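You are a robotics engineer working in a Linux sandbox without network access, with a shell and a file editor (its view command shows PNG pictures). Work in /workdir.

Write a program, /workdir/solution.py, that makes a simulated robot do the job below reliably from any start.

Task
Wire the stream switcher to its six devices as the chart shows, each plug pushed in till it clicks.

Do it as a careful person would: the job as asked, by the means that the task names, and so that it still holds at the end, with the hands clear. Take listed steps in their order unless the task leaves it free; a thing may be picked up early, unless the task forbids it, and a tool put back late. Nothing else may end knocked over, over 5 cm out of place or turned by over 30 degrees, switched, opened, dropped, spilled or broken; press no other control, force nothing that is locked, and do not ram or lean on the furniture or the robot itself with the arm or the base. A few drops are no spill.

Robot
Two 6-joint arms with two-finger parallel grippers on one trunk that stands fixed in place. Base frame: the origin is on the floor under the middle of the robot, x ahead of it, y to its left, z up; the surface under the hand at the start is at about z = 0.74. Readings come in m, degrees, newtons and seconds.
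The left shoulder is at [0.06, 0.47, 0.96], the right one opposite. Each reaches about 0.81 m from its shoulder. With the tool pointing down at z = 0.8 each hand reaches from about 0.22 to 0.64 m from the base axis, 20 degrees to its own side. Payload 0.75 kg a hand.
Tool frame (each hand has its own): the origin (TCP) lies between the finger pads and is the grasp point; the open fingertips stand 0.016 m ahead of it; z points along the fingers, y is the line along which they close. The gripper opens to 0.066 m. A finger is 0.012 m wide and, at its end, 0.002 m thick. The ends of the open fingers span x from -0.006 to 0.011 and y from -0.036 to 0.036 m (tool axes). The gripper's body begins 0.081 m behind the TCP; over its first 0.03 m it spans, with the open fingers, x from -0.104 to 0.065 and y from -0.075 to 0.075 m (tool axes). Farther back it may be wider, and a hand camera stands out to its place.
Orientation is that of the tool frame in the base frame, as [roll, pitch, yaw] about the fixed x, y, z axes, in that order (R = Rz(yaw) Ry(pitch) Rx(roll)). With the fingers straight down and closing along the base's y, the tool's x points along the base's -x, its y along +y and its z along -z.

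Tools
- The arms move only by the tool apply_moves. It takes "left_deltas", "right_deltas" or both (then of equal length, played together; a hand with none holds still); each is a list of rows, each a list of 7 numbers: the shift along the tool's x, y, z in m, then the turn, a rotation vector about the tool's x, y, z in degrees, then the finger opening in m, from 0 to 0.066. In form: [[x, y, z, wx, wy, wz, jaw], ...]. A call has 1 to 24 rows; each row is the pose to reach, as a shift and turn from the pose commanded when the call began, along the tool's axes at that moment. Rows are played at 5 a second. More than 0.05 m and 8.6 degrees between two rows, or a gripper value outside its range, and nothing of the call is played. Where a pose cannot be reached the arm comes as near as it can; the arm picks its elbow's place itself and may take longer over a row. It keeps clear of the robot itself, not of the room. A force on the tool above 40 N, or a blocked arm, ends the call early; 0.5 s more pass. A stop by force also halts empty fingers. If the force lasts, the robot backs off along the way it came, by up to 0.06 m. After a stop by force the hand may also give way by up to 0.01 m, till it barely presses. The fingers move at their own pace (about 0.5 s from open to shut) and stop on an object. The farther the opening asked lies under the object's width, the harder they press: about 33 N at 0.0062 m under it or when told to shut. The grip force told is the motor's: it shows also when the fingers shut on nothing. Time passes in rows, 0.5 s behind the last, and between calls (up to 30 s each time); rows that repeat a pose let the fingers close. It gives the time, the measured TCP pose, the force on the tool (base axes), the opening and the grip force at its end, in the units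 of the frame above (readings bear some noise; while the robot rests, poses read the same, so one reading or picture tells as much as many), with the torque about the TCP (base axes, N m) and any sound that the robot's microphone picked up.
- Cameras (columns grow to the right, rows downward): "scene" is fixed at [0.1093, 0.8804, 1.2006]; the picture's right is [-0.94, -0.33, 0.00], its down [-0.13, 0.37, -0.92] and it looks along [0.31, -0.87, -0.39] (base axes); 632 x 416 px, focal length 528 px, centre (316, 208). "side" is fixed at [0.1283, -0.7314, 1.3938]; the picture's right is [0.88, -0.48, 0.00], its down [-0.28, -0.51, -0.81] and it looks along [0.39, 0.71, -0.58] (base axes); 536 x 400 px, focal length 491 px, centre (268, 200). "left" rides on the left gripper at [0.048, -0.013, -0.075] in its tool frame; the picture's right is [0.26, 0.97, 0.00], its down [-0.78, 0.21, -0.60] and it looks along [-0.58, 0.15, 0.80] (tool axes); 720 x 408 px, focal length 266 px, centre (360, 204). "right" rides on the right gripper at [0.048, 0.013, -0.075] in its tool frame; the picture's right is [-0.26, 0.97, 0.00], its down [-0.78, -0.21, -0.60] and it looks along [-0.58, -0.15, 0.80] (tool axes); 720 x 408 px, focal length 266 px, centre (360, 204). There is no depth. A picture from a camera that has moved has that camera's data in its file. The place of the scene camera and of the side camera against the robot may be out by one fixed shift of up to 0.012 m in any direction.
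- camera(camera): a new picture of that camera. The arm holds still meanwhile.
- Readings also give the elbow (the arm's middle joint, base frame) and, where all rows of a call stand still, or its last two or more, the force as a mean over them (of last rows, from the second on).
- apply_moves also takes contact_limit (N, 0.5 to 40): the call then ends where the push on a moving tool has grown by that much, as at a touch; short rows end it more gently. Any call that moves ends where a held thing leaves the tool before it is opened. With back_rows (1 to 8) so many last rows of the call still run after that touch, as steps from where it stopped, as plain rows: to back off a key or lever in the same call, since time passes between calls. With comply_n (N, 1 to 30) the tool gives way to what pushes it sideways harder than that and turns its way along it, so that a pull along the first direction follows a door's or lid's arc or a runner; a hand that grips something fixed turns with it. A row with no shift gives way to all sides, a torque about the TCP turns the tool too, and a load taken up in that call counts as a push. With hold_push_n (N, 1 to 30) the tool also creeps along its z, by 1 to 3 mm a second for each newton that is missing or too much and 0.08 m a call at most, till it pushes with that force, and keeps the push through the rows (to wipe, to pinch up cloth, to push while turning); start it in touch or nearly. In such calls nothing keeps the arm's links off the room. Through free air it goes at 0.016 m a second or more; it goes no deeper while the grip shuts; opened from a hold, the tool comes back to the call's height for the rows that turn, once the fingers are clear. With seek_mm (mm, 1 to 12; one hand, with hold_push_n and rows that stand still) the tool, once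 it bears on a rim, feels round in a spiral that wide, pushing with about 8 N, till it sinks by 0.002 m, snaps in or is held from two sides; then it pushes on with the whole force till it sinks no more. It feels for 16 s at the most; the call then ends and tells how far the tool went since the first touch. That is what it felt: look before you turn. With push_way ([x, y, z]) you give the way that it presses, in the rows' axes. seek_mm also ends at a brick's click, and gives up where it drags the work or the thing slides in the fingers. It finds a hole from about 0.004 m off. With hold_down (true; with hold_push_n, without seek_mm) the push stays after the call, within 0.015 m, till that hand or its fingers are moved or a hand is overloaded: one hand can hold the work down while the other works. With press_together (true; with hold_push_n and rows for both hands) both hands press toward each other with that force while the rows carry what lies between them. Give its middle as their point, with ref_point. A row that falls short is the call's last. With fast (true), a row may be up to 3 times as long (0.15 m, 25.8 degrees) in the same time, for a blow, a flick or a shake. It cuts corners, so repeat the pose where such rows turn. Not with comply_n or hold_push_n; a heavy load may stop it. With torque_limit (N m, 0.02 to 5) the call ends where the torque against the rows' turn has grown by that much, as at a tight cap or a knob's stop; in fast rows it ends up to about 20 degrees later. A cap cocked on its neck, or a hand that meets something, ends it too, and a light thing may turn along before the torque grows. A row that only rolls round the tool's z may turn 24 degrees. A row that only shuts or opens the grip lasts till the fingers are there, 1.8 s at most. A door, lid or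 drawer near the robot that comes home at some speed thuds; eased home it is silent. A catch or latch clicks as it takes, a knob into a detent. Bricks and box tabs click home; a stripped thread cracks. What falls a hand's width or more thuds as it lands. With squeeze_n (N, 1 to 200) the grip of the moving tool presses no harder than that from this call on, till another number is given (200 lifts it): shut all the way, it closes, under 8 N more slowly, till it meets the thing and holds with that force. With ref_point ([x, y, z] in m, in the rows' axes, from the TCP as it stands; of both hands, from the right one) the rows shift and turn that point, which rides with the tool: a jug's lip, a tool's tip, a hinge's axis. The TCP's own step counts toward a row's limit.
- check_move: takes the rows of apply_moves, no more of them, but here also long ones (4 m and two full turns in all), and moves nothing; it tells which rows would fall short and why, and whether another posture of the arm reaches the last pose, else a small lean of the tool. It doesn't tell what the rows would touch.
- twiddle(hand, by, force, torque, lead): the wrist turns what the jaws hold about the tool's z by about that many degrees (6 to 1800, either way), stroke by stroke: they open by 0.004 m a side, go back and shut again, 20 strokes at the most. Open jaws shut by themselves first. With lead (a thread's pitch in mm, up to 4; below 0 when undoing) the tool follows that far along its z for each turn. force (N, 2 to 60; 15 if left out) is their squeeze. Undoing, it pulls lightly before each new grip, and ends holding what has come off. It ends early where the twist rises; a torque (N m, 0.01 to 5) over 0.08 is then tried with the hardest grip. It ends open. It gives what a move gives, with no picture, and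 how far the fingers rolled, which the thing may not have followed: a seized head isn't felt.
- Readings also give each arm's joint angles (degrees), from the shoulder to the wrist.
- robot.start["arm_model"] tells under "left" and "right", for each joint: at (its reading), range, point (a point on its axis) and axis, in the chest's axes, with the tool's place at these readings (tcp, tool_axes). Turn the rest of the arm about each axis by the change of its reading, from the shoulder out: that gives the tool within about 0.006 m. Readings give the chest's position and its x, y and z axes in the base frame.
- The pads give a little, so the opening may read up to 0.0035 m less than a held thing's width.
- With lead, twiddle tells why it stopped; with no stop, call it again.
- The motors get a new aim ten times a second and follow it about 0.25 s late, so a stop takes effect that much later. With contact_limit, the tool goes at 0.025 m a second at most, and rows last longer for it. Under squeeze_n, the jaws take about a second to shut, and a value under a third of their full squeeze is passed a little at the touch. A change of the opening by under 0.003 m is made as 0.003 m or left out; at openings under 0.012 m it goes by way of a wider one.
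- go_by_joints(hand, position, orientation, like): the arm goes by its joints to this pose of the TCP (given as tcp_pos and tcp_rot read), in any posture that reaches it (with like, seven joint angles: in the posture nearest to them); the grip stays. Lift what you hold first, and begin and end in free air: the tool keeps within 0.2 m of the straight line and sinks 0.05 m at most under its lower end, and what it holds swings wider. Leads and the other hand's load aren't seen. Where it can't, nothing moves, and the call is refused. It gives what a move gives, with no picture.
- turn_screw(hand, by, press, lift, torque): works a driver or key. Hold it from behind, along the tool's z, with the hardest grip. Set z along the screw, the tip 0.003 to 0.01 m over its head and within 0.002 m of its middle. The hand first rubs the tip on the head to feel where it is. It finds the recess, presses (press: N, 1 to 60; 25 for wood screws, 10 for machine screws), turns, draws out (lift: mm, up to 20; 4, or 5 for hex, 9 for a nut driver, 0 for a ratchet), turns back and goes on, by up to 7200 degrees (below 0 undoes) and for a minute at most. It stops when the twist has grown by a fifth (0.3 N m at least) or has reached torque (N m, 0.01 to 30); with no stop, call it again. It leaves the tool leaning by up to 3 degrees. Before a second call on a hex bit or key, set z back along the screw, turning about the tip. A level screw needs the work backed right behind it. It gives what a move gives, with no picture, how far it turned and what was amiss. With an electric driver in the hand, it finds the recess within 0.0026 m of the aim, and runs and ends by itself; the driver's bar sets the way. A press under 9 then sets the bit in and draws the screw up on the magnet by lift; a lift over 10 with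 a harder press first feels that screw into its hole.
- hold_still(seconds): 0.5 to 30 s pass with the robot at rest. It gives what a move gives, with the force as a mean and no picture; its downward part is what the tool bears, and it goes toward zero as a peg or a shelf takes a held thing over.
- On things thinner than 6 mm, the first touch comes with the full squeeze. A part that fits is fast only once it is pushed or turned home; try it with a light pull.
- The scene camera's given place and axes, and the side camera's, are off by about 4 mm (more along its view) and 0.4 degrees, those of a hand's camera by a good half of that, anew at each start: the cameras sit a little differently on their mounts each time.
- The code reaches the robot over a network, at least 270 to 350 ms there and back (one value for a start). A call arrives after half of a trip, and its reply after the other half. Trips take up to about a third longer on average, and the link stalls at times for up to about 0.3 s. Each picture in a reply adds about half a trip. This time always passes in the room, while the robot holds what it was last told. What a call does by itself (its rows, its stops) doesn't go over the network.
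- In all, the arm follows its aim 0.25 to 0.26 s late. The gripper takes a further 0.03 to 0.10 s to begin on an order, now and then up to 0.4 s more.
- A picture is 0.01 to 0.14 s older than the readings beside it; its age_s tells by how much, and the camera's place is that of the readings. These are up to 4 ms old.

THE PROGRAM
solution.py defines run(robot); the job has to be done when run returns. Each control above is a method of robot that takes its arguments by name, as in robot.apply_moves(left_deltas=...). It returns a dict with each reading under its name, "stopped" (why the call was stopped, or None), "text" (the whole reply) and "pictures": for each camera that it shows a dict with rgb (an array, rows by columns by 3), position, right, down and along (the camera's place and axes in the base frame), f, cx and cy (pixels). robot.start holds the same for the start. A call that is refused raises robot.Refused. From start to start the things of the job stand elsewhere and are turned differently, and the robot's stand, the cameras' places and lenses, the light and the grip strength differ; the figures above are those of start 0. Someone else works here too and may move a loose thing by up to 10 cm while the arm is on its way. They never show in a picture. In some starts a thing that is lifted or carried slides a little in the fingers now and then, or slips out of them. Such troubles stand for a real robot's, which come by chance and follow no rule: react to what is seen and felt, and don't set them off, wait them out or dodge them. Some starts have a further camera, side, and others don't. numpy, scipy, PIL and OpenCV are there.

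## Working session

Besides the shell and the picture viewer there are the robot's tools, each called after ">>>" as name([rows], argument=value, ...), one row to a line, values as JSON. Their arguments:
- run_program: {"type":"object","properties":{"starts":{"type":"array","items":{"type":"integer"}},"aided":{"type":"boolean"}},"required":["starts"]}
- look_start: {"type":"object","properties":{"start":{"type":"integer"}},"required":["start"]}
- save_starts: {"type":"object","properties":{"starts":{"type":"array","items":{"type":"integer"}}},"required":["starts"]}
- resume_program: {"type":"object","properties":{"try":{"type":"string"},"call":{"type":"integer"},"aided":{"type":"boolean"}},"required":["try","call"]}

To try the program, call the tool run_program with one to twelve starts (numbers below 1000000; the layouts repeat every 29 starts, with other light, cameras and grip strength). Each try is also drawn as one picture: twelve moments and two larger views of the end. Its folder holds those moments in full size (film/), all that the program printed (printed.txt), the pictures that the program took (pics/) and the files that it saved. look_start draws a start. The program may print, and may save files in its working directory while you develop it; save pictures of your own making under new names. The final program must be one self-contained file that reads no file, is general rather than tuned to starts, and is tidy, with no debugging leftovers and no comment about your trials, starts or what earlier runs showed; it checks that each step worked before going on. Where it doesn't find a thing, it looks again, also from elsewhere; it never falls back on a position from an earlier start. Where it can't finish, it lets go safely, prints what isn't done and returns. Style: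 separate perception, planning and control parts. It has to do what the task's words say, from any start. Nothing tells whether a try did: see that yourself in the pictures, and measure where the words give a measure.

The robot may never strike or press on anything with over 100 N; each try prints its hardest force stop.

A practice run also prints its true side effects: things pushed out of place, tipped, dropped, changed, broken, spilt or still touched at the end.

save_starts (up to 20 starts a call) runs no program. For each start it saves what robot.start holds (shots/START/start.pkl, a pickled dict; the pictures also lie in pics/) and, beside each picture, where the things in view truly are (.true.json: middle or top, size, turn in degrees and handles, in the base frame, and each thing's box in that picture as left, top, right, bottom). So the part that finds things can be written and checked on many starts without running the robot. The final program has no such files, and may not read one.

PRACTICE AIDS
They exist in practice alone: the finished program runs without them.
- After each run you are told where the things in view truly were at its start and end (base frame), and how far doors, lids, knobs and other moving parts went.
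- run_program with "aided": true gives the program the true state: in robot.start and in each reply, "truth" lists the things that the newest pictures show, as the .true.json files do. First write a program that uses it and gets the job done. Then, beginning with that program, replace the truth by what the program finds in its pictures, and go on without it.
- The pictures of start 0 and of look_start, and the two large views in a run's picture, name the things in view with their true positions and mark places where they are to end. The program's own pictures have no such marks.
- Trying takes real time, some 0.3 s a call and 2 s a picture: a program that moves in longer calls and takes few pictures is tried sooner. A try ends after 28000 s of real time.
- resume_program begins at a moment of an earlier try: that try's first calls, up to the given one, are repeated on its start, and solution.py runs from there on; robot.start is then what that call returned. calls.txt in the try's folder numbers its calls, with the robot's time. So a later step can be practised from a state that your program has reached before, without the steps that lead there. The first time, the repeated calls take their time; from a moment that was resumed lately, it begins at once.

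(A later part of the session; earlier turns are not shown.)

```bash
cd /workdir; ls; wc -l src/*.py dev/hooks.py; cat dev/mk.sh; cat dev/sum.sh; ls runs | tail -15
```

```text
__pycache__
dev
old
pics
runs
shots
solution.py
src
start0
view
   155 src/p1_geometry.py
    85 src/p2_things.py
   186 src/p3_edges.py
   271 src/p4_survey.py
   312 src/p5_plugs.py
   327 src/p6_planning.py
   180 src/p7_arm.py
   329 src/p8_plugging.py
   273 src/p9_job.py
    78 dev/hooks.py
  2196 total
#!/bin/bash
cd /workdir; cat src/p*.py $1 dev/hooks.py > solution.py; python3 -m py_compile solution.py
#!/bin/bash
# summary of runs; -b: only lines with trouble
python3 - "$@" <<'P'
import sys,re,glob,os
args=sys.argv[1:]; brief='-b' in args
for pat in [a for a in args if a!='-b']:
  for d in sorted(glob.glob(f'/workdir/runs/{pat}*' if '_' not in pat else f'/workdir/runs/{pat}')):
    out=[]; line=''; gaps=[]; real=''
    for l in open(d+'/dbg.txt'):
        l=l.rstrip()
        if l.startswith('=='): out.append(line); line=l[3:].replace(' s1.00','').replace(' gap7','').replace(' pull0','').replace(' back18','').replace(' lean31','')+'|'
        elif l.startswith('   lined'): line+=' '+l.split()[1].replace('.0','').replace('-0','0')
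        elif 'snap' in l or 'heard: click' in l: m=re.search(r'F\[(.*?)\]',l); line+=' SNAP'+(f"{sum(float(x)**2 for x in m.group(1).split(','))**.5:.0f}" if m else '')
        elif 'pop' in l or 'thud' in l: line+=' POP' if 'pop' in l else ' THUD'
        elif l.startswith('!!'): line+=' '+re.sub(r"stopped in row \d+ \(\w+ hand\): ",'STOP ',l)[:62]
        elif l.startswith('??'):
            m=re.search(r'#(\d+) (\w+) (\w) \[ *(-?[\d.]+)',l)
            gaps.append(f"{m.group(3)}{m.group(4)}" if m else '('+' '.join(l.split()[1:])+')')
        elif l.startswith(('real','Traceback')): real+=' '+l
    out.append(line)
    print('#####',os.path.basename(d),f"snaps {sum(o.count('SNAP') for o in out)} steps {len(out)-1}",real)
    for o in out:
        if o and (not brief or '!!' in o or 'POP' in o or 'THUD' in o or o.count(' h')>1 or 'drag' in o): print(o)
    print('  gaps',' '.join(gaps))
P
017_start23
017_start6
017_start7
018_start25
018_start26
018_start28
018_start29
018_start30
018_start31
018_start32
018_start33
018_start34
018_start37
018_start42
018_start53
```

```bash
cd /workdir; cat src/p9*.py
```

```text
# ---------------------------------------------------------------- the job

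class Scout:
    """Moves the hands' cameras about to find the boxes and the plugs, with one arm out at a time."""

    # Views of the row of boxes: how far beside the switcher, height over the table, lean and heading (degrees).
    ROW_VIEWS = ((0.08, 0.16, 20, 0), (0.20, 0.16, 20, 0), (0.33, 0.16, 12, 0), (0.21, 0.12, 30, -15),
                 (0.10, 0.11, 38, 10))
    MORE_ROW_VIEWS = ((0.44, 0.15, 8, 0), (0.26, 0.13, 20, 0), (0.38, 0.13, 10, -10), (0.02, 0.13, 35, 0))

    def __init__(self, rig, table):
        self.rig, self.survey, self.table = rig, rig.survey, table
        self.busy = None

    def park(self, hand):
        self.rig.arms[hand].anchor(tool_at(0.30, SIDE[hand] * 0.33, TABLE + 0.24))

    def arm(self, hand):
        """One arm to work with; the other gets out of its way."""
        if self.busy not in (None, hand):
            self.park(self.busy)
        self.busy = hand
        return self.rig.arms[hand]

    def over(self, x, y, hand=None, height=0.17):
        """An arm brought to where its camera looks down on a place."""
        arm = self.arm(hand or (self.busy if abs(y) < 0.03 else "left" if y > 0 else "right"))
        arm.anchor(view_over(self.survey, arm.hand, x, y, height))
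        return arm

    def view_table(self, x, y, hand=None, height=0.17):
        self.table.update(self.over(x, y, hand, height).look())

    def view_row(self, hand, views):
        arm, survey, side = self.arm(hand), self.survey, SIDE[hand]
        for aside, height, lean, heading in views:
            x, y, _ = survey.part("switcher") if survey.known else (0.52, 0.02, 0)
            pose = view_pose(survey, hand, min(0.46, x - 0.07), y + side * aside, height, lean * DEG, side * heading * DEG)
            with suppress(Stopped):
                arm.move(pose, jaw=0.0)
            sight = arm.look()
            if hand in survey.locked or survey.lock(sight):
                survey.discover(sight, [box for box in BOXES if box not in survey.known])
        with suppress(Stopped):
            arm.move(raised(arm.pose, 0.04), jaw=OPEN)

    def look_round(self):
        """Find the boxes and the plugs; tells whether both arms have their bearings."""
        survey = self.survey
        for hand, arm in self.rig.arms.items():
            self.park(hand)
            survey.fit_fingers(arm.look())
        for hand in HANDS:
            self.view_row(hand, self.ROW_VIEWS)
            if hand not in survey.locked:
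                self.view_row(hand, self.MORE_ROW_VIEWS)
            if hand in survey.locked:
                x, y, _ = survey.part("switcher")
                for aside in np.arange(0.06, SIDE[hand] * y + 0.46, 0.15):
                    self.view_table(x - 0.09, SIDE[hand] * aside, hand)
        for hand, shift in product(reversed(HANDS), (0, 0.03)):
            if len(survey.known) < len(BOXES) or hand not in survey.locked:
                self.view_row(hand, np.add(self.MORE_ROW_VIEWS, (shift, shift / 2, 0, 0)))
        return len(survey.locked) == len(HANDS)

    def search(self, colour, near, attempt):
        """Look for a lead's missing plugs, beginning near a place; tells whether all are found."""
        x, y, _ = self.survey.part("switcher")
        views = [(x - distance, y + aside + 0.04 * (attempt % 3))
                 for distance, aside in product((0.07, 0.18), np.arange(-0.48, 0.45, 0.12))]
        for view in sorted(views, key=lambda view: length(view - near)):
            self.view_table(*view, None, (0.17, 0.13)[attempt % 2])
            if len(self.table.loose[colour]) == self.table.wanted(colour):
                return True
        return False

    def view_socket(self, box, colour):
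        """The plug in a socket, or None; and whether the socket is seen to be open."""
        x, y = self.survey.socket(box, colour)[:2, 3]
        arm = self.over(x, y)
        for lean, aside in ((20, 0), (12, 0.025), (28, -0.025)):
            arm.move(view_over(self.survey, arm.hand, x - 0.02, y + aside, 0.115, lean * DEG))
            plug, is_open = seat_of(self.survey, arm.look(), box, colour)
            if plug or is_open:
                break
        return plug, is_open


class Job:
    """Plugs in one lead after another, then looks at every socket."""

    # After so many setbacks a lead waits for the others; after three times as many it is given up.
    PATIENCE = 5

    def __init__(self, robot):
        self.rig = Rig(robot)
        self.survey, self.table = self.rig.survey, Table(self.rig.survey)
        self.scout = Scout(self.rig, self.table)
        self.home, self.doubtful, self.unchecked = set(), set(), set()
        self.setbacks, self.presses, self.cleared = Counter(), Counter(), Counter()
        self.history = {colour: [] for colour in CHART}
        self.last_seen = {colour: np.array([0.42, 0.0]) for colour in CHART}

    def arm_for(self, step):
        """The arm for a step, which leaves nothing on the table or in the sockets sure."""
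        self.table.fresh, self.unchecked = [], set(self.survey.filled)
        if step.grip.hand != self.scout.busy:
            self.scout.over(*middle_of(step.plug)[:2], step.grip.hand)
        return self.scout.arm(step.grip.hand)

    def perform(self, step):
        arm, colour, outcome = self.arm_for(step), step.plug.colour, "missed"
        try:
            if step.grip in CORD_GRIPS:
                outcome = "dragged"
                drag(arm, step)
                return
            grasp(arm, step)
            lift(arm, step.pull)
            self.table.forget(step.plug)
            outcome = "failed"
            if step.spot:
                lay_down(arm, step.spot)
                self.table.loose[colour].append(step.spot)
                outcome = "laid"
            else:
                plugging = Plugging(arm, step.box)
                plugging.run()
                self.note_plugged((step.box, colour), plugging.clicked)
                outcome = "plugged"
        except Setback as setback:
            self.recover(arm, step, isinstance(setback, Caught))
        finally:
            self.history[colour].append((step.grip, outcome))
            self.setbacks[colour] += {"plugged": 0, "laid": 0.25, "dragged": 0.5}.get(outcome, 1)
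            let_go(arm)

    def note_plugged(self, socket, clicked):
        self.survey.filled.add(socket)
        self.unchecked.add(socket)
        (self.home if clicked else self.doubtful).add(socket)

    def recover(self, arm, step, snagged):
        """Lay down a plug that is still held: on a free spot near by or, if it is caught, where it is."""
        if arm.held is None:
            return
        plug = shifted(arm.held, arm.pose)
        spot, (x, y, _) = flattened(plug), middle_of(plug)
        self.table.forget(step.plug)
        if not holds(arm, plug.colour):
            if step.box and length(tip_of(plug)[:3, 3] - self.survey.socket(step.box, plug.colour)[:3, 3]) < 0.035:
                self.note_plugged((step.box, plug.colour), False)
                self.last_seen[plug.colour] = np.array([x, y])
                return
        else:
            with suppress(Setback):
                if not snagged:
                    spots = free_spots(self.table, plug, y - 0.048, y + 0.05, (0.04, 0.06, 0.08))
                    _, spot = min(spots, key=lambda entry: entry[0] + min(pick_cost(self.survey, entry[1], step.grip), 20))
                    carry(arm, spot.pose)
                elif tip_of(plug)[0, 3] > self.survey.fronts(y) - 0.015:
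                    spot = shifted(spot, frame((self.survey.fronts(y) - 0.025 - tip_of(plug)[0, 3], 0, 0)))
                lower(arm, spot)
        self.table.loose[plug.colour].append(spot)

    def check(self, socket):
        """Look at a plug that should be home; push it on if it is not, and note it if it is out."""
        box, colour = socket
        plug, is_open = self.scout.view_socket(box, colour)
        if plug is None:
            if is_open or socket not in self.home:
                self.survey.filled.discard(socket)
                self.home.discard(socket)
                self.last_seen[colour] = self.survey.socket(box, colour)[:2, 3] - [0.04, 0]
                self.setbacks[colour] += 1
            return
        gap = -place(inverse(self.survey.socket(box, colour)), plug.pose[:3, 3])[0]
        if gap > (1.8 + 0.2 * self.presses[socket]) * MM:
            self.home.discard(socket)
        elif self.presses[socket]:
            self.home.add(socket)
        if socket not in self.home and self.presses[socket] < 4:
            self.presses[socket] += 1
            self.doubtful.add(socket)
            self.press_home(plug, box)

    def press_home(self, plug, box):
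        pushes = plugging_costs(self.survey, box, plug.colour)
        if not pushes:
            return
        step = Step(plug, min(pushes, key=pushes.get), 5 * MM, 0, box, None)
        arm = self.arm_for(step)
        try:
            grasp(arm, step)
            plugging = Plugging(arm, box)
            plugging.finish()
            if plugging.clicked:
                self.home.add((box, plug.colour))
        finally:
            let_go(arm)

    def work_on(self, colour, later):
        """One step for a lead: find its plugs, clear the way of its cord, or bring a plug on."""
        table = self.table
        if len(table.loose[colour]) < table.wanted(colour):
            if not self.scout.search(colour, self.last_seen[colour], int(self.setbacks[colour])):
                self.setbacks[colour] += 2
        paths = [cord_path(self.survey, lead) for lead in (colour, *later)]
        others = [plug for plug in table.plugs()
                  if plug.colour in later and self.cleared[colour, plug.colour] < 3 and is_endangered(paths[0], plug, 0.02)]
        stale = [plug for plug in table.loose[colour] + others if not table.is_fresh(plug)]
        if stale:
            plug = min(stale, key=lambda plug: abs(middle_of(plug)[1] - self.rig.arms[self.scout.busy].pose[1, 3]))
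            self.last_seen[plug.colour] = middle_of(plug)[:2]
            self.scout.view_table(*middle_of(plug)[:2])
            if not table.is_fresh(plug):
                table.forget(plug)
            return
        for plug in others:
            if is_endangered(paths[0], plug):
                self.cleared[colour, plug.colour] += 1
                step = Handling(table, plug).aside(paths[:1 + later.index(plug.colour)])
                if step:
                    return self.perform(step)
        for plug, box in moves_of(table, colour):
            step = Handling(table, plug, self.history[colour]).to_socket(box)
            if step:
                return self.perform(step)
        self.setbacks[colour] += 2
        table.fresh = []

    def advance(self):
        """Do the next thing that is due; tells whether there was any."""
        if self.rig.heard.pop("pop", 0):
            self.doubtful |= self.survey.filled
        rounds = {colour: self.setbacks[colour] // self.PATIENCE for colour, lead in CHART.items()
                  if self.table.wanted(colour) and lead.device in self.survey.known}
        colours = [colour for colour in rounds if rounds[colour] == min(*rounds.values(), 2)]
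        due = self.doubtful or not colours and self.unchecked
        with suppress(Setback):
            if due:
                here = self.rig.arms[self.scout.busy].pose[1, 3]
                socket = min(due, key=lambda socket: abs(self.survey.socket(*socket)[1, 3] - here))
                self.doubtful.discard(socket)
                self.unchecked.discard(socket)
                self.check(socket)
            elif colours:
                first, *later = lead_order(self.table, colours)
                self.work_on(first, later)
            else:
                return False
        return True

    def run(self):
        try:
            if self.scout.look_round():
                for _ in range(500):
                    if not self.advance():
                        break
        finally:
            for hand, arm in self.rig.arms.items():
                let_go(arm)
                with suppress(Setback):
                    self.scout.park(hand)
            for box, colour in SOCKETS:
                if (box, colour) not in self.home:
                    print(f"Not done: the {colour} lead is not clicked into the {box}.")


def run(robot):
    Job(robot).run()
```

```bash
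cd /workdir; cat src/p1*.py src/p2*.py src/p3*.py
```

```text
"""Wire the stream switcher to its six devices.

Parts: geometry, what the things look like, perception, planning, control, the job.
Poses are 4 x 4 frames in the base frame; lengths are in metres, angles in radians.
"""
from collections import Counter, namedtuple
from contextlib import suppress
from functools import partial
from itertools import combinations, permutations, product

import cv2
import numpy as np
from scipy.spatial.transform import Rotation

HANDS = ("left", "right")
SIDE = {"left": 1, "right": -1}
MM = 0.001
DEG = np.pi / 180


# ---------------------------------------------------------------- geometry

def frame(position=(0, 0, 0), turn=(0, 0, 0)):
    """Frame at a position, turned by a rotation vector."""
    pose = np.eye(4)
    pose[:3, :3] = cv2.Rodrigues(np.array(turn, float))[0]
    pose[:3, 3] = position
    return pose


def twist(step):
    return frame(step[:3], step[3:6])


def untwist(pose):
    return np.r_[pose[:3, 3], Rotation.from_matrix(pose[:3, :3]).as_rotvec()]


def inverse(pose):
    back = np.eye(4)
    back[:3, :3] = pose[:3, :3].T
    back[:3, 3] = -pose[:3, 3] @ pose[:3, :3]
    return back


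def place(pose, points):
    return np.asarray(points) @ pose[:3, :3].T + pose[:3, 3]


def level(position, heading):
    """Upright frame whose x points along a heading."""
    return frame(position, (0, 0, heading))


def heading_of(pose):
    return np.arctan2(pose[1, 0], pose[0, 0])


def leaning(lean):
    """Tool turned so that its fingers point down and lean toward +x, with its camera behind."""
    return frame(turn=(0, np.pi - lean, 0))


def length(vectors):
    return np.linalg.norm(vectors, axis=-1)


def between(start, end, pace):
    """Poses on the straight way from one pose to another, a pace or 7 degrees apart at most."""
    step = untwist(inverse(start) @ end)
    count = int(max(length(step[:3]) / pace, length(step[3:]) / (7 * DEG))) + 1
    return [start @ twist(step * (k + 1) / count) for k in range(count)]


def toward(start, end, distance):
    """The pose that lies a distance along the way from one pose to another."""
    step = untwist(inverse(start) @ end)
    return start @ twist(step * min(1, distance / (length(step[:3]) + 0.1 * length(step[3:]) + 1e-9)))


def raised(pose, height):
    return frame((0, 0, height)) @ pose


class Chain:
    """Kinematics of one arm, from the model that the robot gives."""

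    USUAL = np.radians([0, 20, 70, 0, 60, 0])

    def __init__(self, start, hand):
        model = start["arm_model"][hand]
        chest = np.eye(4)
        chest[:3, :3] = np.transpose(start["chest axes"])
        chest[:3, 3] = start["chest position"]
        self.moving = [j for j, (low, high) in enumerate(model["range"]) if high > low]
        self.rest = np.radians(model["at"])[self.moving]
        self.low, self.high = np.radians(model["range"])[self.moving].T
        axes = np.array(model["axis"])[self.moving] @ chest[:3, :3].T
        self.axes = axes / length(axes)[:, None]
        self.points = place(chest, model["point"])[self.moving]
        turn = Rotation.from_matrix(np.transpose(model["tool_axes"])).as_rotvec()
        self.tool = chest @ frame(model["tcp"], turn)
        self.senses = np.sign(self.jacobian(self.USUAL)[1][5])

    def links(self, joints):
        poses = [np.eye(4)]
        for axis, point, angle in zip(self.axes, self.points, joints - self.rest):
            hinge = frame(turn=axis * angle)
            hinge[:3, 3] = point - hinge[:3, :3] @ point
            poses.append(poses[-1] @ hinge)
        return np.array(poses[1:])

    def forward(self, joints):
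        return self.links(joints)[-1] @ self.tool

    def jacobian(self, joints):
        """The tool's pose, and its shift and turn per turn of each joint."""
        links = self.links(joints)
        pose = links[-1] @ self.tool
        axes = np.einsum("jab,jb->ja", links[:, :3, :3], self.axes)
        points = np.einsum("jab,jb->ja", links[:, :3, :3], self.points) + links[:, :3, 3]
        return pose, np.c_[np.cross(axes, pose[:3, 3] - points), axes].T

    def posture(self, pose):
        """Joint angles of the usual posture, swung and rolled toward a pose."""
        swing = np.arctan2(*(pose[:2, 3] - self.points[0, :2])[::-1])
        roll = np.arctan2(-pose[0, 1], pose[1, 1]) - swing
        return self.USUAL + self.senses * [swing, 0, 0, 0, 0, roll]

    def solve(self, goal, joints, rounds=25):
        """Joint angles near the given ones that reach a pose, and by how much they miss it."""
        scale = np.array([1, 1, 1, 0.2, 0.2, 0.2])
        for _ in range(rounds):
            pose, jacobian = self.jacobian(joints)
            turn = cv2.Rodrigues(goal[:3, :3] @ pose[:3, :3].T)[0].ravel()
            miss = np.r_[goal[:3, 3] - pose[:3, 3], turn] * scale
            if length(miss) < 2e-5:
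                break
            jacobian = jacobian * scale[:, None]
            step = np.linalg.solve(jacobian.T @ jacobian + 1e-5 * np.eye(6), jacobian.T @ miss)
            joints = joints + step * min(1, 0.4 / (abs(step).max() + 1e-12))
        return joints, length(miss)

    def blend(self, angles, pose):
        """The joint angles that agree best with the rounded readings of the joints and of the tool."""
        joints = angles[self.moving]
        at, jacobian = self.jacobian(joints)
        weights = np.repeat([DEG / MM, 1], 3)
        miss = np.r_[pose[:3, 3] - at[:3, 3], cv2.Rodrigues(pose[:3, :3] @ at[:3, :3].T)[0].ravel()] * weights
        jacobian = jacobian * weights[:, None]
        return joints + np.linalg.solve(jacobian.T @ jacobian + np.eye(6), jacobian.T @ miss)

    def slack(self, joints):
        """How far the tightest joint is from its limit."""
        return np.minimum(joints - self.low, self.high - joints).min()


# ---------------------------------------------------------------- what the things look like
# A box's frame lies in the middle of its socket plate, a plug's frame in the front face of its
# body; x is the way that a plug goes in, z is up. Sizes here are in millimetres.

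TABLE = 0.74
SOCKET_HEIGHT = TABLE + 23 * MM
PLATE_HEIGHT = 32.6
ROUTER_FRONT = 33.3
PORT_PITCH = 42

Lead = namedtuple("Lead", "device port socket body tip")
CHART = {
    "yellow": Lead("router", 0, (13.0, 8.9), (34, 16, 13), (13, 11.7, 8)),
    "red": Lead("camera", 1, (15.1, 5.65), (34, 20, 12), (9, 14, 4.5)),
    "purple": Lead("mic", 2, (7.13,), (34, 14, 14), (30, 6.3)),
    "white": Lead("monitor", 3, (15.1, 5.65), (34, 20, 12), (9, 14, 4.5)),
    "blue": Lead("speaker", 4, (4.17,), (34, 12, 12), (14, 3.5)),
    "green": Lead("power", 5, (6.24,), (34, 13, 13), (9.5, 5.5)),
}
BODY, BOOT, CORD, CORD_WIDTH = 34, 10, 405, 6
HUES = {"yellow": (46, 0.72), "red": (2, 0.68), "purple": (268, 0.52), "blue": (222, 0.63), "green": (126, 0.51)}
PLATE_WIDTH = {"switcher": 252, "router": 84, "camera": 77.6, "mic": 67.3,
               "monitor": 104.2, "speaker": 72.3, "power": 63.9}
BOXES = tuple(PLATE_WIDTH)
SOCKETS = [(box, colour) for colour, lead in CHART.items() for box in ("switcher", lead.device)]

# One finger as convex pieces in the tool frame, with y counted outward from its pad.
FINGER = [MM * np.array(piece) for piece in (
    [(8.4, 0.1, 16), (8.1, 1.8, 16.5), (-1.5, 0, 15.6), (-2.5, 2, 17),
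     (17.6, 3.5, -40.5), (19.4, 25.4, -39), (-22.8, 5.8, -44), (-28.5, 22, -42)],
    [(27, 5, -45), (28, 23, -46), (28, 27, -51), (25, 28, -56), (19, 28, -59), (0, 6, -50), (0, 28, -50)],
    [(19, 28, -58), (19, 6, -58), (19, 28, -70), (19, 6, -70), (-22, 6, -44), (-22, 28, -70), (-22, 8, -70)])]


def finger_pieces(jaw):
    return [(piece + [0, jaw / 2, 0]) * [1, side, 1] for piece in FINGER for side in (1, -1)]


def section(size, x=0.0, y=0.0):
    """Rim of a rectangle (width, height) or a circle (diameter,) that stands across the x axis."""
    if len(size) == 1:
        angles = np.arange(24) * np.pi / 12
        rim = np.c_[np.cos(angles), np.sin(angles)] * size[0] / 2
    else:
        across = np.linspace(-0.5, 0.5, 2 + int(size[0] / 20))
        rim = np.array(list(product(across, (-0.5, 0.5)))) * size
    return MM * np.c_[np.full(len(rim), x), rim + [y, 0]]


def rounded_block(size, radius):
    """Points on a block with round edges that reaches back from x = 0."""
    ways = np.array([way for way in product((0, 1), repeat=3) if any(way)], float)
    corner = np.array(size) / 2 - radius + radius * ways / length(ways)[:, None]
    return MM * (np.vstack([corner * signs for signs in product((1, -1), repeat=3)]) - [size[0] / 2, 0, 0])


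def socket_offsets(box):
    """Sideways place (mm) of each lead's socket on a box."""
    if box == "switcher":
        return {colour: (2.5 - lead.port) * PORT_PITCH for colour, lead in CHART.items()}
    return {colour: 0.0 for colour, lead in CHART.items() if lead.device == box}


def socket_area(colour):
    size = np.array(CHART[colour].socket) * MM
    return size.prod() if len(size) == 2 else np.pi / 4 * size[0] ** 2


def plug_pieces(colour):
    """Body, boot and tip of a plug."""
    lead = CHART[colour]
    return (rounded_block(lead.body, 2),
            np.vstack([section((8.7,), -BODY), section((6.2,), -BODY - BOOT)]),
            np.vstack([section(lead.tip[1:]), section(lead.tip[1:], lead.tip[0] - 1),
                       section(np.subtract(lead.tip[1:], 1.2), lead.tip[0])]))


def tip_length(colour):
    return CHART[colour].tip[0] * MM


def body_width(colour):
    return CHART[colour].body[1] * MM


# ---------------------------------------------------------------- perception: pictures and edges

Edges = namedtuple("Edges", "points pixels normals expected")


def sample(image, pixels):
    maps = np.asarray(pixels, np.float32) - 0.5
    return cv2.remap(image, maps[..., 0], maps[..., 1], cv2.INTER_LINEAR, borderMode=cv2.BORDER_REPLICATE)


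def disc(size):
    return cv2.getStructuringElement(cv2.MORPH_ELLIPSE, (size, size))


class Sight:
    """One picture of a hand's camera, with the readings that go with it."""

    def __init__(self, hand, picture, joints, jaw):
        self.hand, self.joints, self.jaw = hand, joints, jaw
        self.rgb = picture["rgb"].astype(np.float32)
        self.grey = self.rgb.mean(2)
        self.focal, self.centre = picture["f"], np.array([picture["cx"], picture["cy"]])
        axes = np.c_[picture["right"], picture["down"], picture["along"]]
        self.read_pose = frame(picture["position"], Rotation.from_matrix(axes).as_rotvec())
        self.hidden = np.zeros(self.grey.shape, np.uint8)
        brightest = self.rgb.max(2)
        neutral = self.rgb[(brightest > 45) & (self.rgb.min(2) > 0.72 * brightest)]
        balance = np.median(neutral / neutral.mean(1, keepdims=True), 0) if len(neutral) > 500 else 1
        smooth = cv2.GaussianBlur(self.rgb / balance, (0, 0), 0.6)
        self.hue, saturation, self.value = cv2.split(cv2.cvtColor(smooth, cv2.COLOR_RGB2HSV))
        self.chroma = saturation * self.value
        self.tints = {}

    def strength(self, colour, brightness):
        if colour not in self.tints:
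            hue, saturation = HUES[colour]
            apart = abs((self.hue - hue + 180) % 360 - 180)
            self.tints[colour] = np.clip((24 - apart) / 10, 0, 1) * self.chroma / saturation
        return self.tints[colour] / (brightness + 10)

    def likeness(self, colour):
        """How much each pixel has a lead's colour, from 0 to 1; for white, how much it lacks colour."""
        if colour not in HUES:
            return np.clip(2.5 - 10 * self.chroma / (self.value + 10), 0, 1)
        return np.clip(1.6 * self.strength(colour, self.value) - 0.4, 0, 1)

    def other_leads(self, colour):
        """Mask of what has the colour of another lead."""
        coloured = np.max([self.likeness(other) for other in HUES if other != colour], 0) > 0.6
        return cv2.dilate(cv2.erode(np.uint8(coloured), disc(2)), disc(5))

    def tone(self, colour):
        """A picture in which a lead of that colour is brighter than what is round it."""
        if colour not in HUES:
            return self.grey
        return 40 + 100 * self.strength(colour, cv2.GaussianBlur(self.value, (0, 0), 4))

    def project(self, points):
        """Pixels of points given in the camera's frame."""
        return points[..., :2] / np.maximum(points[..., 2:], 1e-3) * self.focal + self.centre

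    def rays(self, pixels):
        return np.c_[(pixels - self.centre) / self.focal, np.ones(len(pixels))]

    def cover(self, pieces, pose, margin):
        """Mask of the convex pieces of a thing at a pose in the camera's frame."""
        mask = np.zeros_like(self.hidden)
        for piece in pieces:
            points = place(pose, piece)
            points = points[points[:, 2] > 0.005]
            if len(points) > 2:
                corners = np.round(self.project(points) - 0.5).astype(np.int32)
                cv2.fillConvexPoly(mask, cv2.convexHull(corners), 1)
        return cv2.dilate(mask, disc(2 * margin + 1))

    def shows(self, pixels, hidden):
        height, width = self.grey.shape
        inside = ((pixels > 3) & (pixels < [width - 3, height - 3])).all(-1)
        columns, rows = np.moveaxis(np.clip(pixels, 0, [width - 1, height - 1]).astype(int), -1, 0)
        return inside & (hidden[rows, columns] == 0)

    def outline(self, piece, pose, spacing=3.0):
        """Points along the silhouette of a convex piece, with their pixels and outward normals."""
        points = place(pose, piece)
        ahead = points[:, 2] > 0.02
        if ahead.sum() < 3:
            return np.zeros((0, 3)), np.zeros((0, 2)), np.zeros((0, 2))
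        pixels = self.project(points[ahead])
        ring = cv2.convexHull(pixels.astype(np.float32), returnPoints=False).ravel()
        ring = np.r_[ring, ring[0]]
        sides = np.diff(pixels[ring], axis=0)
        ends = np.r_[0, np.cumsum(length(sides) + 1e-9)]
        count = max(10, int(ends[-1] / spacing))
        along = (np.arange(count) + 0.5) * ends[-1] / count
        outward = np.c_[sides[:, 1], -sides[:, 0]] / np.diff(ends)[:, None]
        near = min(1.5, ends[-1] / 16)
        before, here, after = (outward[np.searchsorted(ends[1:-1], (along + d) % ends[-1])]
                               for d in (-near, 0, near))
        smooth = (before * after).sum(1) > 0.3
        points = np.stack([np.interp(along, ends, axis) for axis in piece[ahead][ring].T], 1)[smooth]
        return points, self.project(place(pose, points)), here[smooth]

    def edges(self, image, outline, hidden, reach, sign=1):
        """Steps from bright to dark (sign -1: dark to bright, 0: either) across an outline, within reach of it."""
        seen = self.shows(outline[1], hidden)
        points, pixels, normals = (part[seen] for part in outline)
        if not len(points):
            return Edges(points, pixels, normals, 0)
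        offsets = np.arange(-reach - 1, reach + 1.01, 0.25)
        lines = pixels[:, None] + offsets[:, None] * normals[:, None]
        sideways = normals[:, None, ::-1] * [-1, 1]
        profile = sum(sample(image, lines + k * sideways) for k in (-1, 0, 1)) / 3
        drop, offsets = profile[:, :-8] - profile[:, 8:], offsets[4:-4]
        drop = sign * drop if sign else abs(drop)
        best = np.arange(len(drop)), np.argmax(drop * np.exp(-0.5 * (offsets / reach) ** 2), 1)
        weight = np.maximum(drop - 0.6 * drop[best][:, None], 0) * (abs(offsets - offsets[best[1], None]) < 1.6)
        offset = (weight * offsets).sum(1) / (weight.sum(1) + 1e-9)
        contrast = drop[best] / (2 * profile[:, 4:-4][best] + 10)
        good = (contrast > 0.035) & (abs(offset) < reach - 0.3)
        return Edges(points[good], (pixels + offset[:, None] * normals)[good], normals[good], len(points))

    def misses(self, edges, pose):
        return ((self.project(place(pose, edges.points)) - edges.pixels) * edges.normals).sum(1)

    def agreement(self, edges, pose):
        """Number of edge points that a pose explains."""
        return int((abs(self.misses(edges, pose)) < 0.9).sum())

    def dark_spots(self):
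        """Middles and areas (pixels) of small dark patches on an even ground: possible sockets."""
        grey = cv2.GaussianBlur(self.grey, (0, 0), 0.6)
        ground = cv2.morphologyEx(grey, cv2.MORPH_CLOSE, disc(25))
        spots = []
        for share in (0.8, 0.68, 0.55):
            count, labels, stats, middles = cv2.connectedComponentsWithStats(np.uint8(grey < share * ground))
            for label in np.flatnonzero(self.shows(middles, self.hidden) & (stats[:, 4] >= 3) & (stats[:, 4] < 900)):
                x, y, width, height, _ = stats[label]
                middle = middles[label] + 0.5
                if min(x, y) < 3 or any(length(middle - spot[:2]) < 3 for spot in spots):
                    continue
                window = np.s_[y - 3:y + height + 3, x - 3:x + width + 3]
                patch, spot = grey[window], np.uint8(labels[window] == label)
                inner, outer = (cv2.dilate(spot, np.ones((size, size), np.uint8)) > 0 for size in (3, 7))
                low, usual, high = np.percentile(patch[outer & ~inner], [10, 50, 90])
                if low > 0.8 * usual and high < 1.25 * usual and usual > 20 and patch[spot > 0].min() < 0.7 * usual:
                    spots.append(np.r_[middle, np.clip((usual - patch[inner]) / (0.7 * usual), 0, 1).sum()])
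        return np.reshape(spots, (-1, 3))


def join(parts):
    return Edges(*(np.vstack(column) for column in list(zip(*parts))[:3]), sum(part.expected for part in parts))


Estimate = namedtuple("Estimate", "value spread")


def fit_edges(sight, prior, poses_of, edges_of, reaches, start=None, free=None):
    """Robust fit of a state to a picture.

    poses_of(state) gives the poses of some things in the camera's frame, edges_of(poses, reach)
    the edges found for each. Returns the new estimate and, for each thing, the number of edge
    points that it explains and the number that should be in view.
    """
    state = np.array(prior.value if start is None else start, float)
    stiffness = np.linalg.inv(prior.spread)
    for reach in reaches:
        found = edges_of(poses_of(state), reach)

        def misses(trial):
            return np.concatenate([sight.misses(*pair) for pair in zip(found, poses_of(trial))])

        miss = misses(state)
        slope = np.zeros((len(miss), len(state)))
        for index in range(len(state)) if free is None else free:
            nudged = state.copy()
            nudged[index] += 1e-6
            slope[:, index] = (misses(nudged) - miss) / 1e-6
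        for _ in range(3):
            weight = 1 / (1 + (4 * miss / reach) ** 2) / 0.6 ** 2
            information = slope.T @ (slope * weight[:, None]) + stiffness
            step = -np.linalg.solve(information, slope.T @ (weight * miss) + stiffness @ (state - prior.value))
            state, miss = state + step, miss + slope @ step
    tally = [(sight.agreement(edges, pose), edges.expected) for edges, pose in zip(found, poses_of(state))]
    return Estimate(state, np.linalg.inv(information)), tally
```

```bash
cd /workdir; cat src/p4*.py
```

```text
# ---------------------------------------------------------------- perception: arms and boxes

class Survey:
    """Running estimate of how each arm's readings err and of where the boxes stand.

    For each arm: an offset for every joint, the camera's misplacement on the hand, and a small
    rest that holds only near the present pose. For each box: x, y and heading.
    """

    ARM_SPREAD = np.r_[[1.2 * DEG] * 3, [3 * DEG] * 3, [2.5 * MM] * 3, [0.3 * DEG] * 3,
                       [0.6 * MM] * 3, [0.2 * DEG] * 3]
    UNKNOWN = np.array([0.1, 0.1, 6 * DEG])

    def __init__(self, chains, mounts):
        self.chains, self.mounts = chains, mounts
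        self.index = {hand: np.arange(18) + 18 * k for k, hand in enumerate(HANDS)}
        self.index.update({box: np.arange(3) + 36 + 3 * k for k, box in enumerate(BOXES)})
        spread = np.r_[self.ARM_SPREAD, self.ARM_SPREAD, np.tile(self.UNKNOWN, len(BOXES)), 2 * MM]
        self.estimate = Estimate(np.zeros(len(spread)), np.diag(spread ** 2))
        self.known, self.locked, self.filled = [], set(), set()
        self.last_joints = {}

    def part(self, name, state=None):
        return (self.estimate.value if state is None else state)[self.index[name]]

    def correction(self, hand, joints, state=None):
        """The frames before and behind a read tool pose that make it the true one."""
        state = self.estimate.value if state is None else state
        errors, chain = self.part(hand, state), self.chains[hand]
        before = chain.forward(joints + errors[:6]) @ inverse(chain.forward(joints))
        before[2, 3] += state[-1]
        return before, twist(errors[12:])

    def tool(self, hand, joints, read_pose, state=None):
        before, behind = self.correction(hand, joints, state)
        return before @ read_pose @ behind

    def joints_for(self, hand, goal, near):
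        """The joint readings at which the tool truly is at a goal, and by how much they miss it."""
        errors = self.part(hand)
        goal = frame((0, 0, -self.estimate.value[-1])) @ goal @ inverse(twist(errors[12:]))
        joints, miss = self.chains[hand].solve(goal, near + errors[:6])
        return joints - errors[:6], miss

    def mount(self, hand, state=None):
        return twist(self.part(hand, state)[6:12]) @ self.mounts[hand]

    def tool_in(self, sight, state=None):
        return self.tool(sight.hand, sight.joints, sight.read_pose @ inverse(self.mounts[sight.hand]), state)

    def camera(self, sight, state=None):
        return self.tool_in(sight, state) @ self.mount(sight.hand, state)

    def box(self, box, state=None):
        x, y, heading = self.part(box, state)
        return level((x, y, SOCKET_HEIGHT), heading)

    def socket(self, box, colour):
        return self.box(box) @ frame((0, socket_offsets(box)[colour] * MM, 0))

    def fronts(self, ys):
        """How far ahead the row of boxes begins, at some sideways places."""
        fronts = np.full(np.shape(ys), self.part("switcher")[0] + 0.03)
        for box in self.known:
            x, y, heading = self.part(box)
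            beside = abs(ys - y) < PLATE_WIDTH[box] * MM / 2 + 0.012
            fronts = np.where(beside, np.minimum(fronts, x - (ys - y) * heading), fronts)
        return fronts

    def loosened(self, box, spread, pose=None):
        """The estimate with more doubt about a box, which may also be given a new pose."""
        value, doubt = self.estimate.value.copy(), self.estimate.spread.copy()
        doubt[self.index[box], self.index[box]] += np.square(spread)
        if pose is not None:
            value[self.index[box]] = pose
        return Estimate(value, doubt)

    def filled_mask(self, sight):
        """Mask of the plugs that are in their sockets."""
        pieces = [place(self.socket(box, colour), piece) for box, colour in self.filled
                  for piece in plug_pieces(colour)[:2]]
        return sight.cover(pieces, inverse(self.camera(sight)), 4)

    def begin(self, sight):
        """Mask the fingers in a new picture and let the arm's local error fade with its travel."""
        travel = abs(sight.joints - self.last_joints.get(sight.hand, sight.joints)).max()
        self.last_joints[sight.hand] = sight.joints
        keep, local = np.exp(-0.15 - travel / (25 * DEG)), self.index[sight.hand][12:]
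        value, spread = self.estimate
        value[local] *= keep
        spread[local] *= keep
        spread[:, local] *= keep
        spread[local, local] += (1 - keep ** 2) * self.ARM_SPREAD[12:] ** 2
        sight.hidden = sight.cover(finger_pieces(sight.jaw), inverse(self.mount(sight.hand)), 3)

    def fit_fingers(self, sight):
        """Find where the camera sits on its hand from the outline of the open, empty fingers."""
        pieces = finger_pieces(sight.jaw)

        def edges_of(poses, reach):
            hidden = sight.cover(pieces[2:], poses[0], 8)
            outlines = [sight.outline(piece, poses[0], 5) for piece in pieces[:2]]
            return [join([sight.edges(sight.grey, [part[outline[0][:, 2] > -0.015] for part in outline],
                                      hidden, reach, -1) for outline in outlines])]

        estimate, [(good, expected)] = fit_edges(
            sight, self.estimate, lambda state: [inverse(self.mount(sight.hand, state))], edges_of,
            (16, 10, 6, 3, 2), free=self.index[sight.hand][6:12])
        if good > 0.7 * expected:
            self.estimate = estimate
        return good > 0.7 * expected

    def spots(self, sight):
        """Possible sockets as rows of x, y, area and pixel."""
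        spots, camera = sight.dark_spots(), self.camera(sight)
        rays = sight.rays(spots[:, :2]) @ camera[:3, :3].T
        spots, rays = spots[rays[:, 2] < -0.15], rays[rays[:, 2] < -0.15]
        depth = (SOCKET_HEIGHT - camera[2, 3]) / rays[:, 2]
        area = spots[:, 2] * (depth / sight.focal) ** 2 / abs(rays[:, 0])
        return np.c_[camera[:2, 3] + depth[:, None] * rays[:, :2], area, spots[:, :2]]

    def fit_boxes(self, sight, boxes, prior, reaches, edges_of=None, start=None):
        def poses_of(state):
            world = inverse(self.camera(sight, state))
            return [world @ self.box(box, state) for box in boxes]

        def plate_edges(poses, reach):
            return [box_edges(sight, box, pose, reach) for box, pose in zip(boxes, poses)]

        free = np.r_[np.concatenate([self.index[name] for name in [sight.hand, *boxes]]), -1]
        return fit_edges(sight, prior, poses_of, edges_of or plate_edges, reaches, start, free)

    def lock(self, sight):
        """First fix of an arm, on the switcher's row of sockets."""
        spots = self.spots(sight)
        for pose, pairs in switcher_guesses(spots)[:4]:
            prior = self.estimate if self.known else self.loosened("switcher", np.zeros(3), pose)
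            points = np.repeat([(0, socket_offsets("switcher")[colour] * MM, 0) for colour in pairs], 2, 0)
            pixels = np.repeat(spots[list(pairs.values()), 3:], 2, 0)
            marks = Edges(points, pixels, np.tile(np.eye(2), (len(pairs), 1)), len(points))
            rough, _ = self.fit_boxes(sight, ["switcher"], prior, (200, 30, 8), lambda poses, reach: [marks])
            fine, [(good, expected)] = self.fit_boxes(sight, ["switcher"], prior, (6, 4, 2.5, 2), start=rough.value)
            if good > 70 and good > 0.75 * expected:
                self.estimate, self.known = fine, self.known or ["switcher"]
                self.locked.add(sight.hand)
                return True
        return False

    def tally(self, sight, box, state=None):
        """Edge points found and expected on a box's sockets, on its plate's long edges and on its two ends."""
        pose = inverse(self.camera(sight, state)) @ self.box(box, state)
        (plate, sign), *sockets = box_outlines(sight, box, pose)
        ends = np.trunc(1.001 * plate[0][:, 1] / (PLATE_WIDTH[box] * MM / 2))
        found = [join([sight.edges(sight.grey, outline, sight.hidden, 2, -1) for outline, _ in sockets])]
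        found += [sight.edges(sight.grey, [part[ends == end] for part in plate], sight.hidden, 2, sign)
                  for end in (0, 1, -1)]
        return np.array([(sight.agreement(edges, pose), edges.expected) for edges in found]).T

    def share(self, sight, box, state=None):
        """How well a box fits a picture, from 0 to 1; its many long edges do not outweigh the rest."""
        good, expected = self.tally(sight, box, state)
        weights = np.minimum(expected, (20, 25, 7, 7))
        return weights @ (good / np.maximum(expected, 1)) / max(weights.sum(), 7)

    def update(self, sight):
        """Refine everything from the known boxes in a picture; returns how well each one fits."""
        counts = {box: self.tally(sight, box)[1].sum() for box in self.known}
        boxes = [box for box in self.known if counts[box] >= 8]
        shares = {}
        while boxes:
            estimate, _ = self.fit_boxes(sight, boxes, self.estimate, (6, 3, 2))
            shares.update({box: self.share(sight, box, estimate.value) for box in boxes})
            worst = min(boxes, key=shares.get)
            if shares[worst] > 0.8:
                self.estimate = estimate
                break
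            boxes.remove(worst)
        for box in shares:
            if shares[box] < 0.88 and counts[box] >= 20:
                shares[box] = self.refind(sight, box, max(0.9, shares[box] + 0.1)) or shares[box]
        return shares

    def follow(self, sight, box, moves, spread, least=0.55):
        """Find a box that may have made one of some moves (x, y, heading); returns how well it fits, or 0."""
        best = least, None
        for move in moves:
            prior = self.loosened(box, spread, self.part(box) + move)
            estimate, [(good, _)] = self.fit_boxes(sight, [box], prior, (7, 4, 2.5, 2))
            share = self.share(sight, box, estimate.value) * (good >= 7)
            if share > best[0] + 0.05 * (best[1] is not None):
                best = share, estimate
            if share > 0.95:
                break
        if best[1] is None:
            return 0
        self.estimate = best[1]
        return best[0]

    def refind(self, sight, box, least):
        """Look for a box round its last place, and wherever a dark spot could be one of its open sockets."""
        moves = [(x * MM, y * MM, 0) for x, y in product((0, 9, -9, 18), (0, 5, -5, 11, -11))]
        others = np.array([self.socket(*socket)[:2, 3] for socket in SOCKETS if socket[0] in self.known and socket[0] != box])
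        spots = [spot for spot in self.spots(sight) if (length(others.reshape(-1, 2) - spot[:2]) > 0.012).all()]
        here = self.part(box)
        for colour, offset in socket_offsets(box).items():
            for (x, y, area, *_), heading in product(spots, (here[2], 0, 10 * DEG, -10 * DEG)):
                move = np.r_[place(level((x, y, 0), heading), (0, -offset * MM, 0))[:2], heading] - here
                if ((box, colour) not in self.filled and abs(np.log(area / socket_area(colour))) < 0.6
                        and length(move[:2]) < 0.115 and (box != "switcher" or abs(move[1]) < 0.035)):
                    moves.append(move)
        return self.follow(sight, box, moves, (3 * MM, 3 * MM, 4 * DEG), least)

    def discover(self, sight, boxes):
        """Look for devices by their socket and plate, anywhere along the switcher's row."""
        spots = self.spots(sight)
        for box in boxes:
            colour, = socket_offsets(box)
            row = self.part("switcher")
            taken = [(self.box(other)[1, 3], PLATE_WIDTH[other] * MM / 2) for other in self.known]
            best = 0.8, None
            for x, y, area, *_ in spots:
                if abs(x - row[0]) > 0.13 or abs(np.log(area / socket_area(colour))) > 0.6:
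                    continue
                if any(abs(y - middle) < half for middle, half in taken):
                    continue
                estimate, _ = self.fit_boxes(sight, [box], self.loosened(box, self.UNKNOWN, (x, y, 0)), (5, 3, 2))
                good, expected = self.tally(sight, box, estimate.value)[:, :2 if box == "router" else 4]
                best = max(best, ((good / np.maximum(expected, 3)).min(), estimate), key=lambda entry: entry[0])
            if best[1] is not None:
                self.estimate = best[1]
                self.known.append(box)


def box_outlines(sight, box, pose):
    """Outlines of a box's plate and sockets, each with the sign of its edge."""
    if box == "router":
        rim = sight.outline(section((PLATE_WIDTH[box], ROUTER_FRONT)), pose, 5)
        top = (rim[0][:, 2] > 0) & (abs(rim[0][:, 1]) < 0.45 * PLATE_WIDTH[box] * MM)
        outlines = [([part[top] for part in rim], -1)]
    else:
        outlines = [(sight.outline(section((PLATE_WIDTH[box], PLATE_HEIGHT)), pose, 4), 1)]
    for colour, offset in socket_offsets(box).items():
        outlines.append((sight.outline(section(CHART[colour].socket, -0.3, offset), pose, 2.5), -1))
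    return outlines


def box_edges(sight, box, pose, reach):
    return join([sight.edges(sight.grey, outline, sight.hidden, reach, sign)
                 for outline, sign in box_outlines(sight, box, pose)])


def switcher_guesses(spots):
    """Ways in which dark spots could be the switcher's sockets, best first: (pose, spot of each lead)."""
    colours = sorted(CHART, key=lambda colour: CHART[colour].port)
    areas = np.array([socket_area(colour) for colour in colours])
    pitch, guesses = PORT_PITCH * MM, {}
    for first, second, gap in product(spots, spots, range(2, 6)):
        step = (second[:2] - first[:2]) / gap
        if not (0.7 * pitch < -step[1] < 1.5 * pitch and abs(step[0]) < 0.3 * abs(step[1])):
            continue
        for port in range(6 - gap):
            places = first[:2] + np.outer(np.arange(6) - port, step)
            sizes = np.log(spots[:, 2] / (areas[:, None] * (step @ step) / pitch ** 2))
            match = np.exp(-0.5 * ((length(places[:, None] - spots[:, :2]) / 0.005) ** 2 + (sizes / 0.6) ** 2))
            pairs = {colour: row.argmax() for colour, row in zip(colours, match) if row.max() > 0.2}
            if len(pairs) >= 4:
                pose = np.r_[places.mean(0), np.arctan2(step[0], -step[1])]
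                guesses[tuple(pairs.items())] = match.max(1).sum(), pose, pairs
    return [guess[1:] for guess in sorted(guesses.values(), key=lambda guess: -guess[0])]
```

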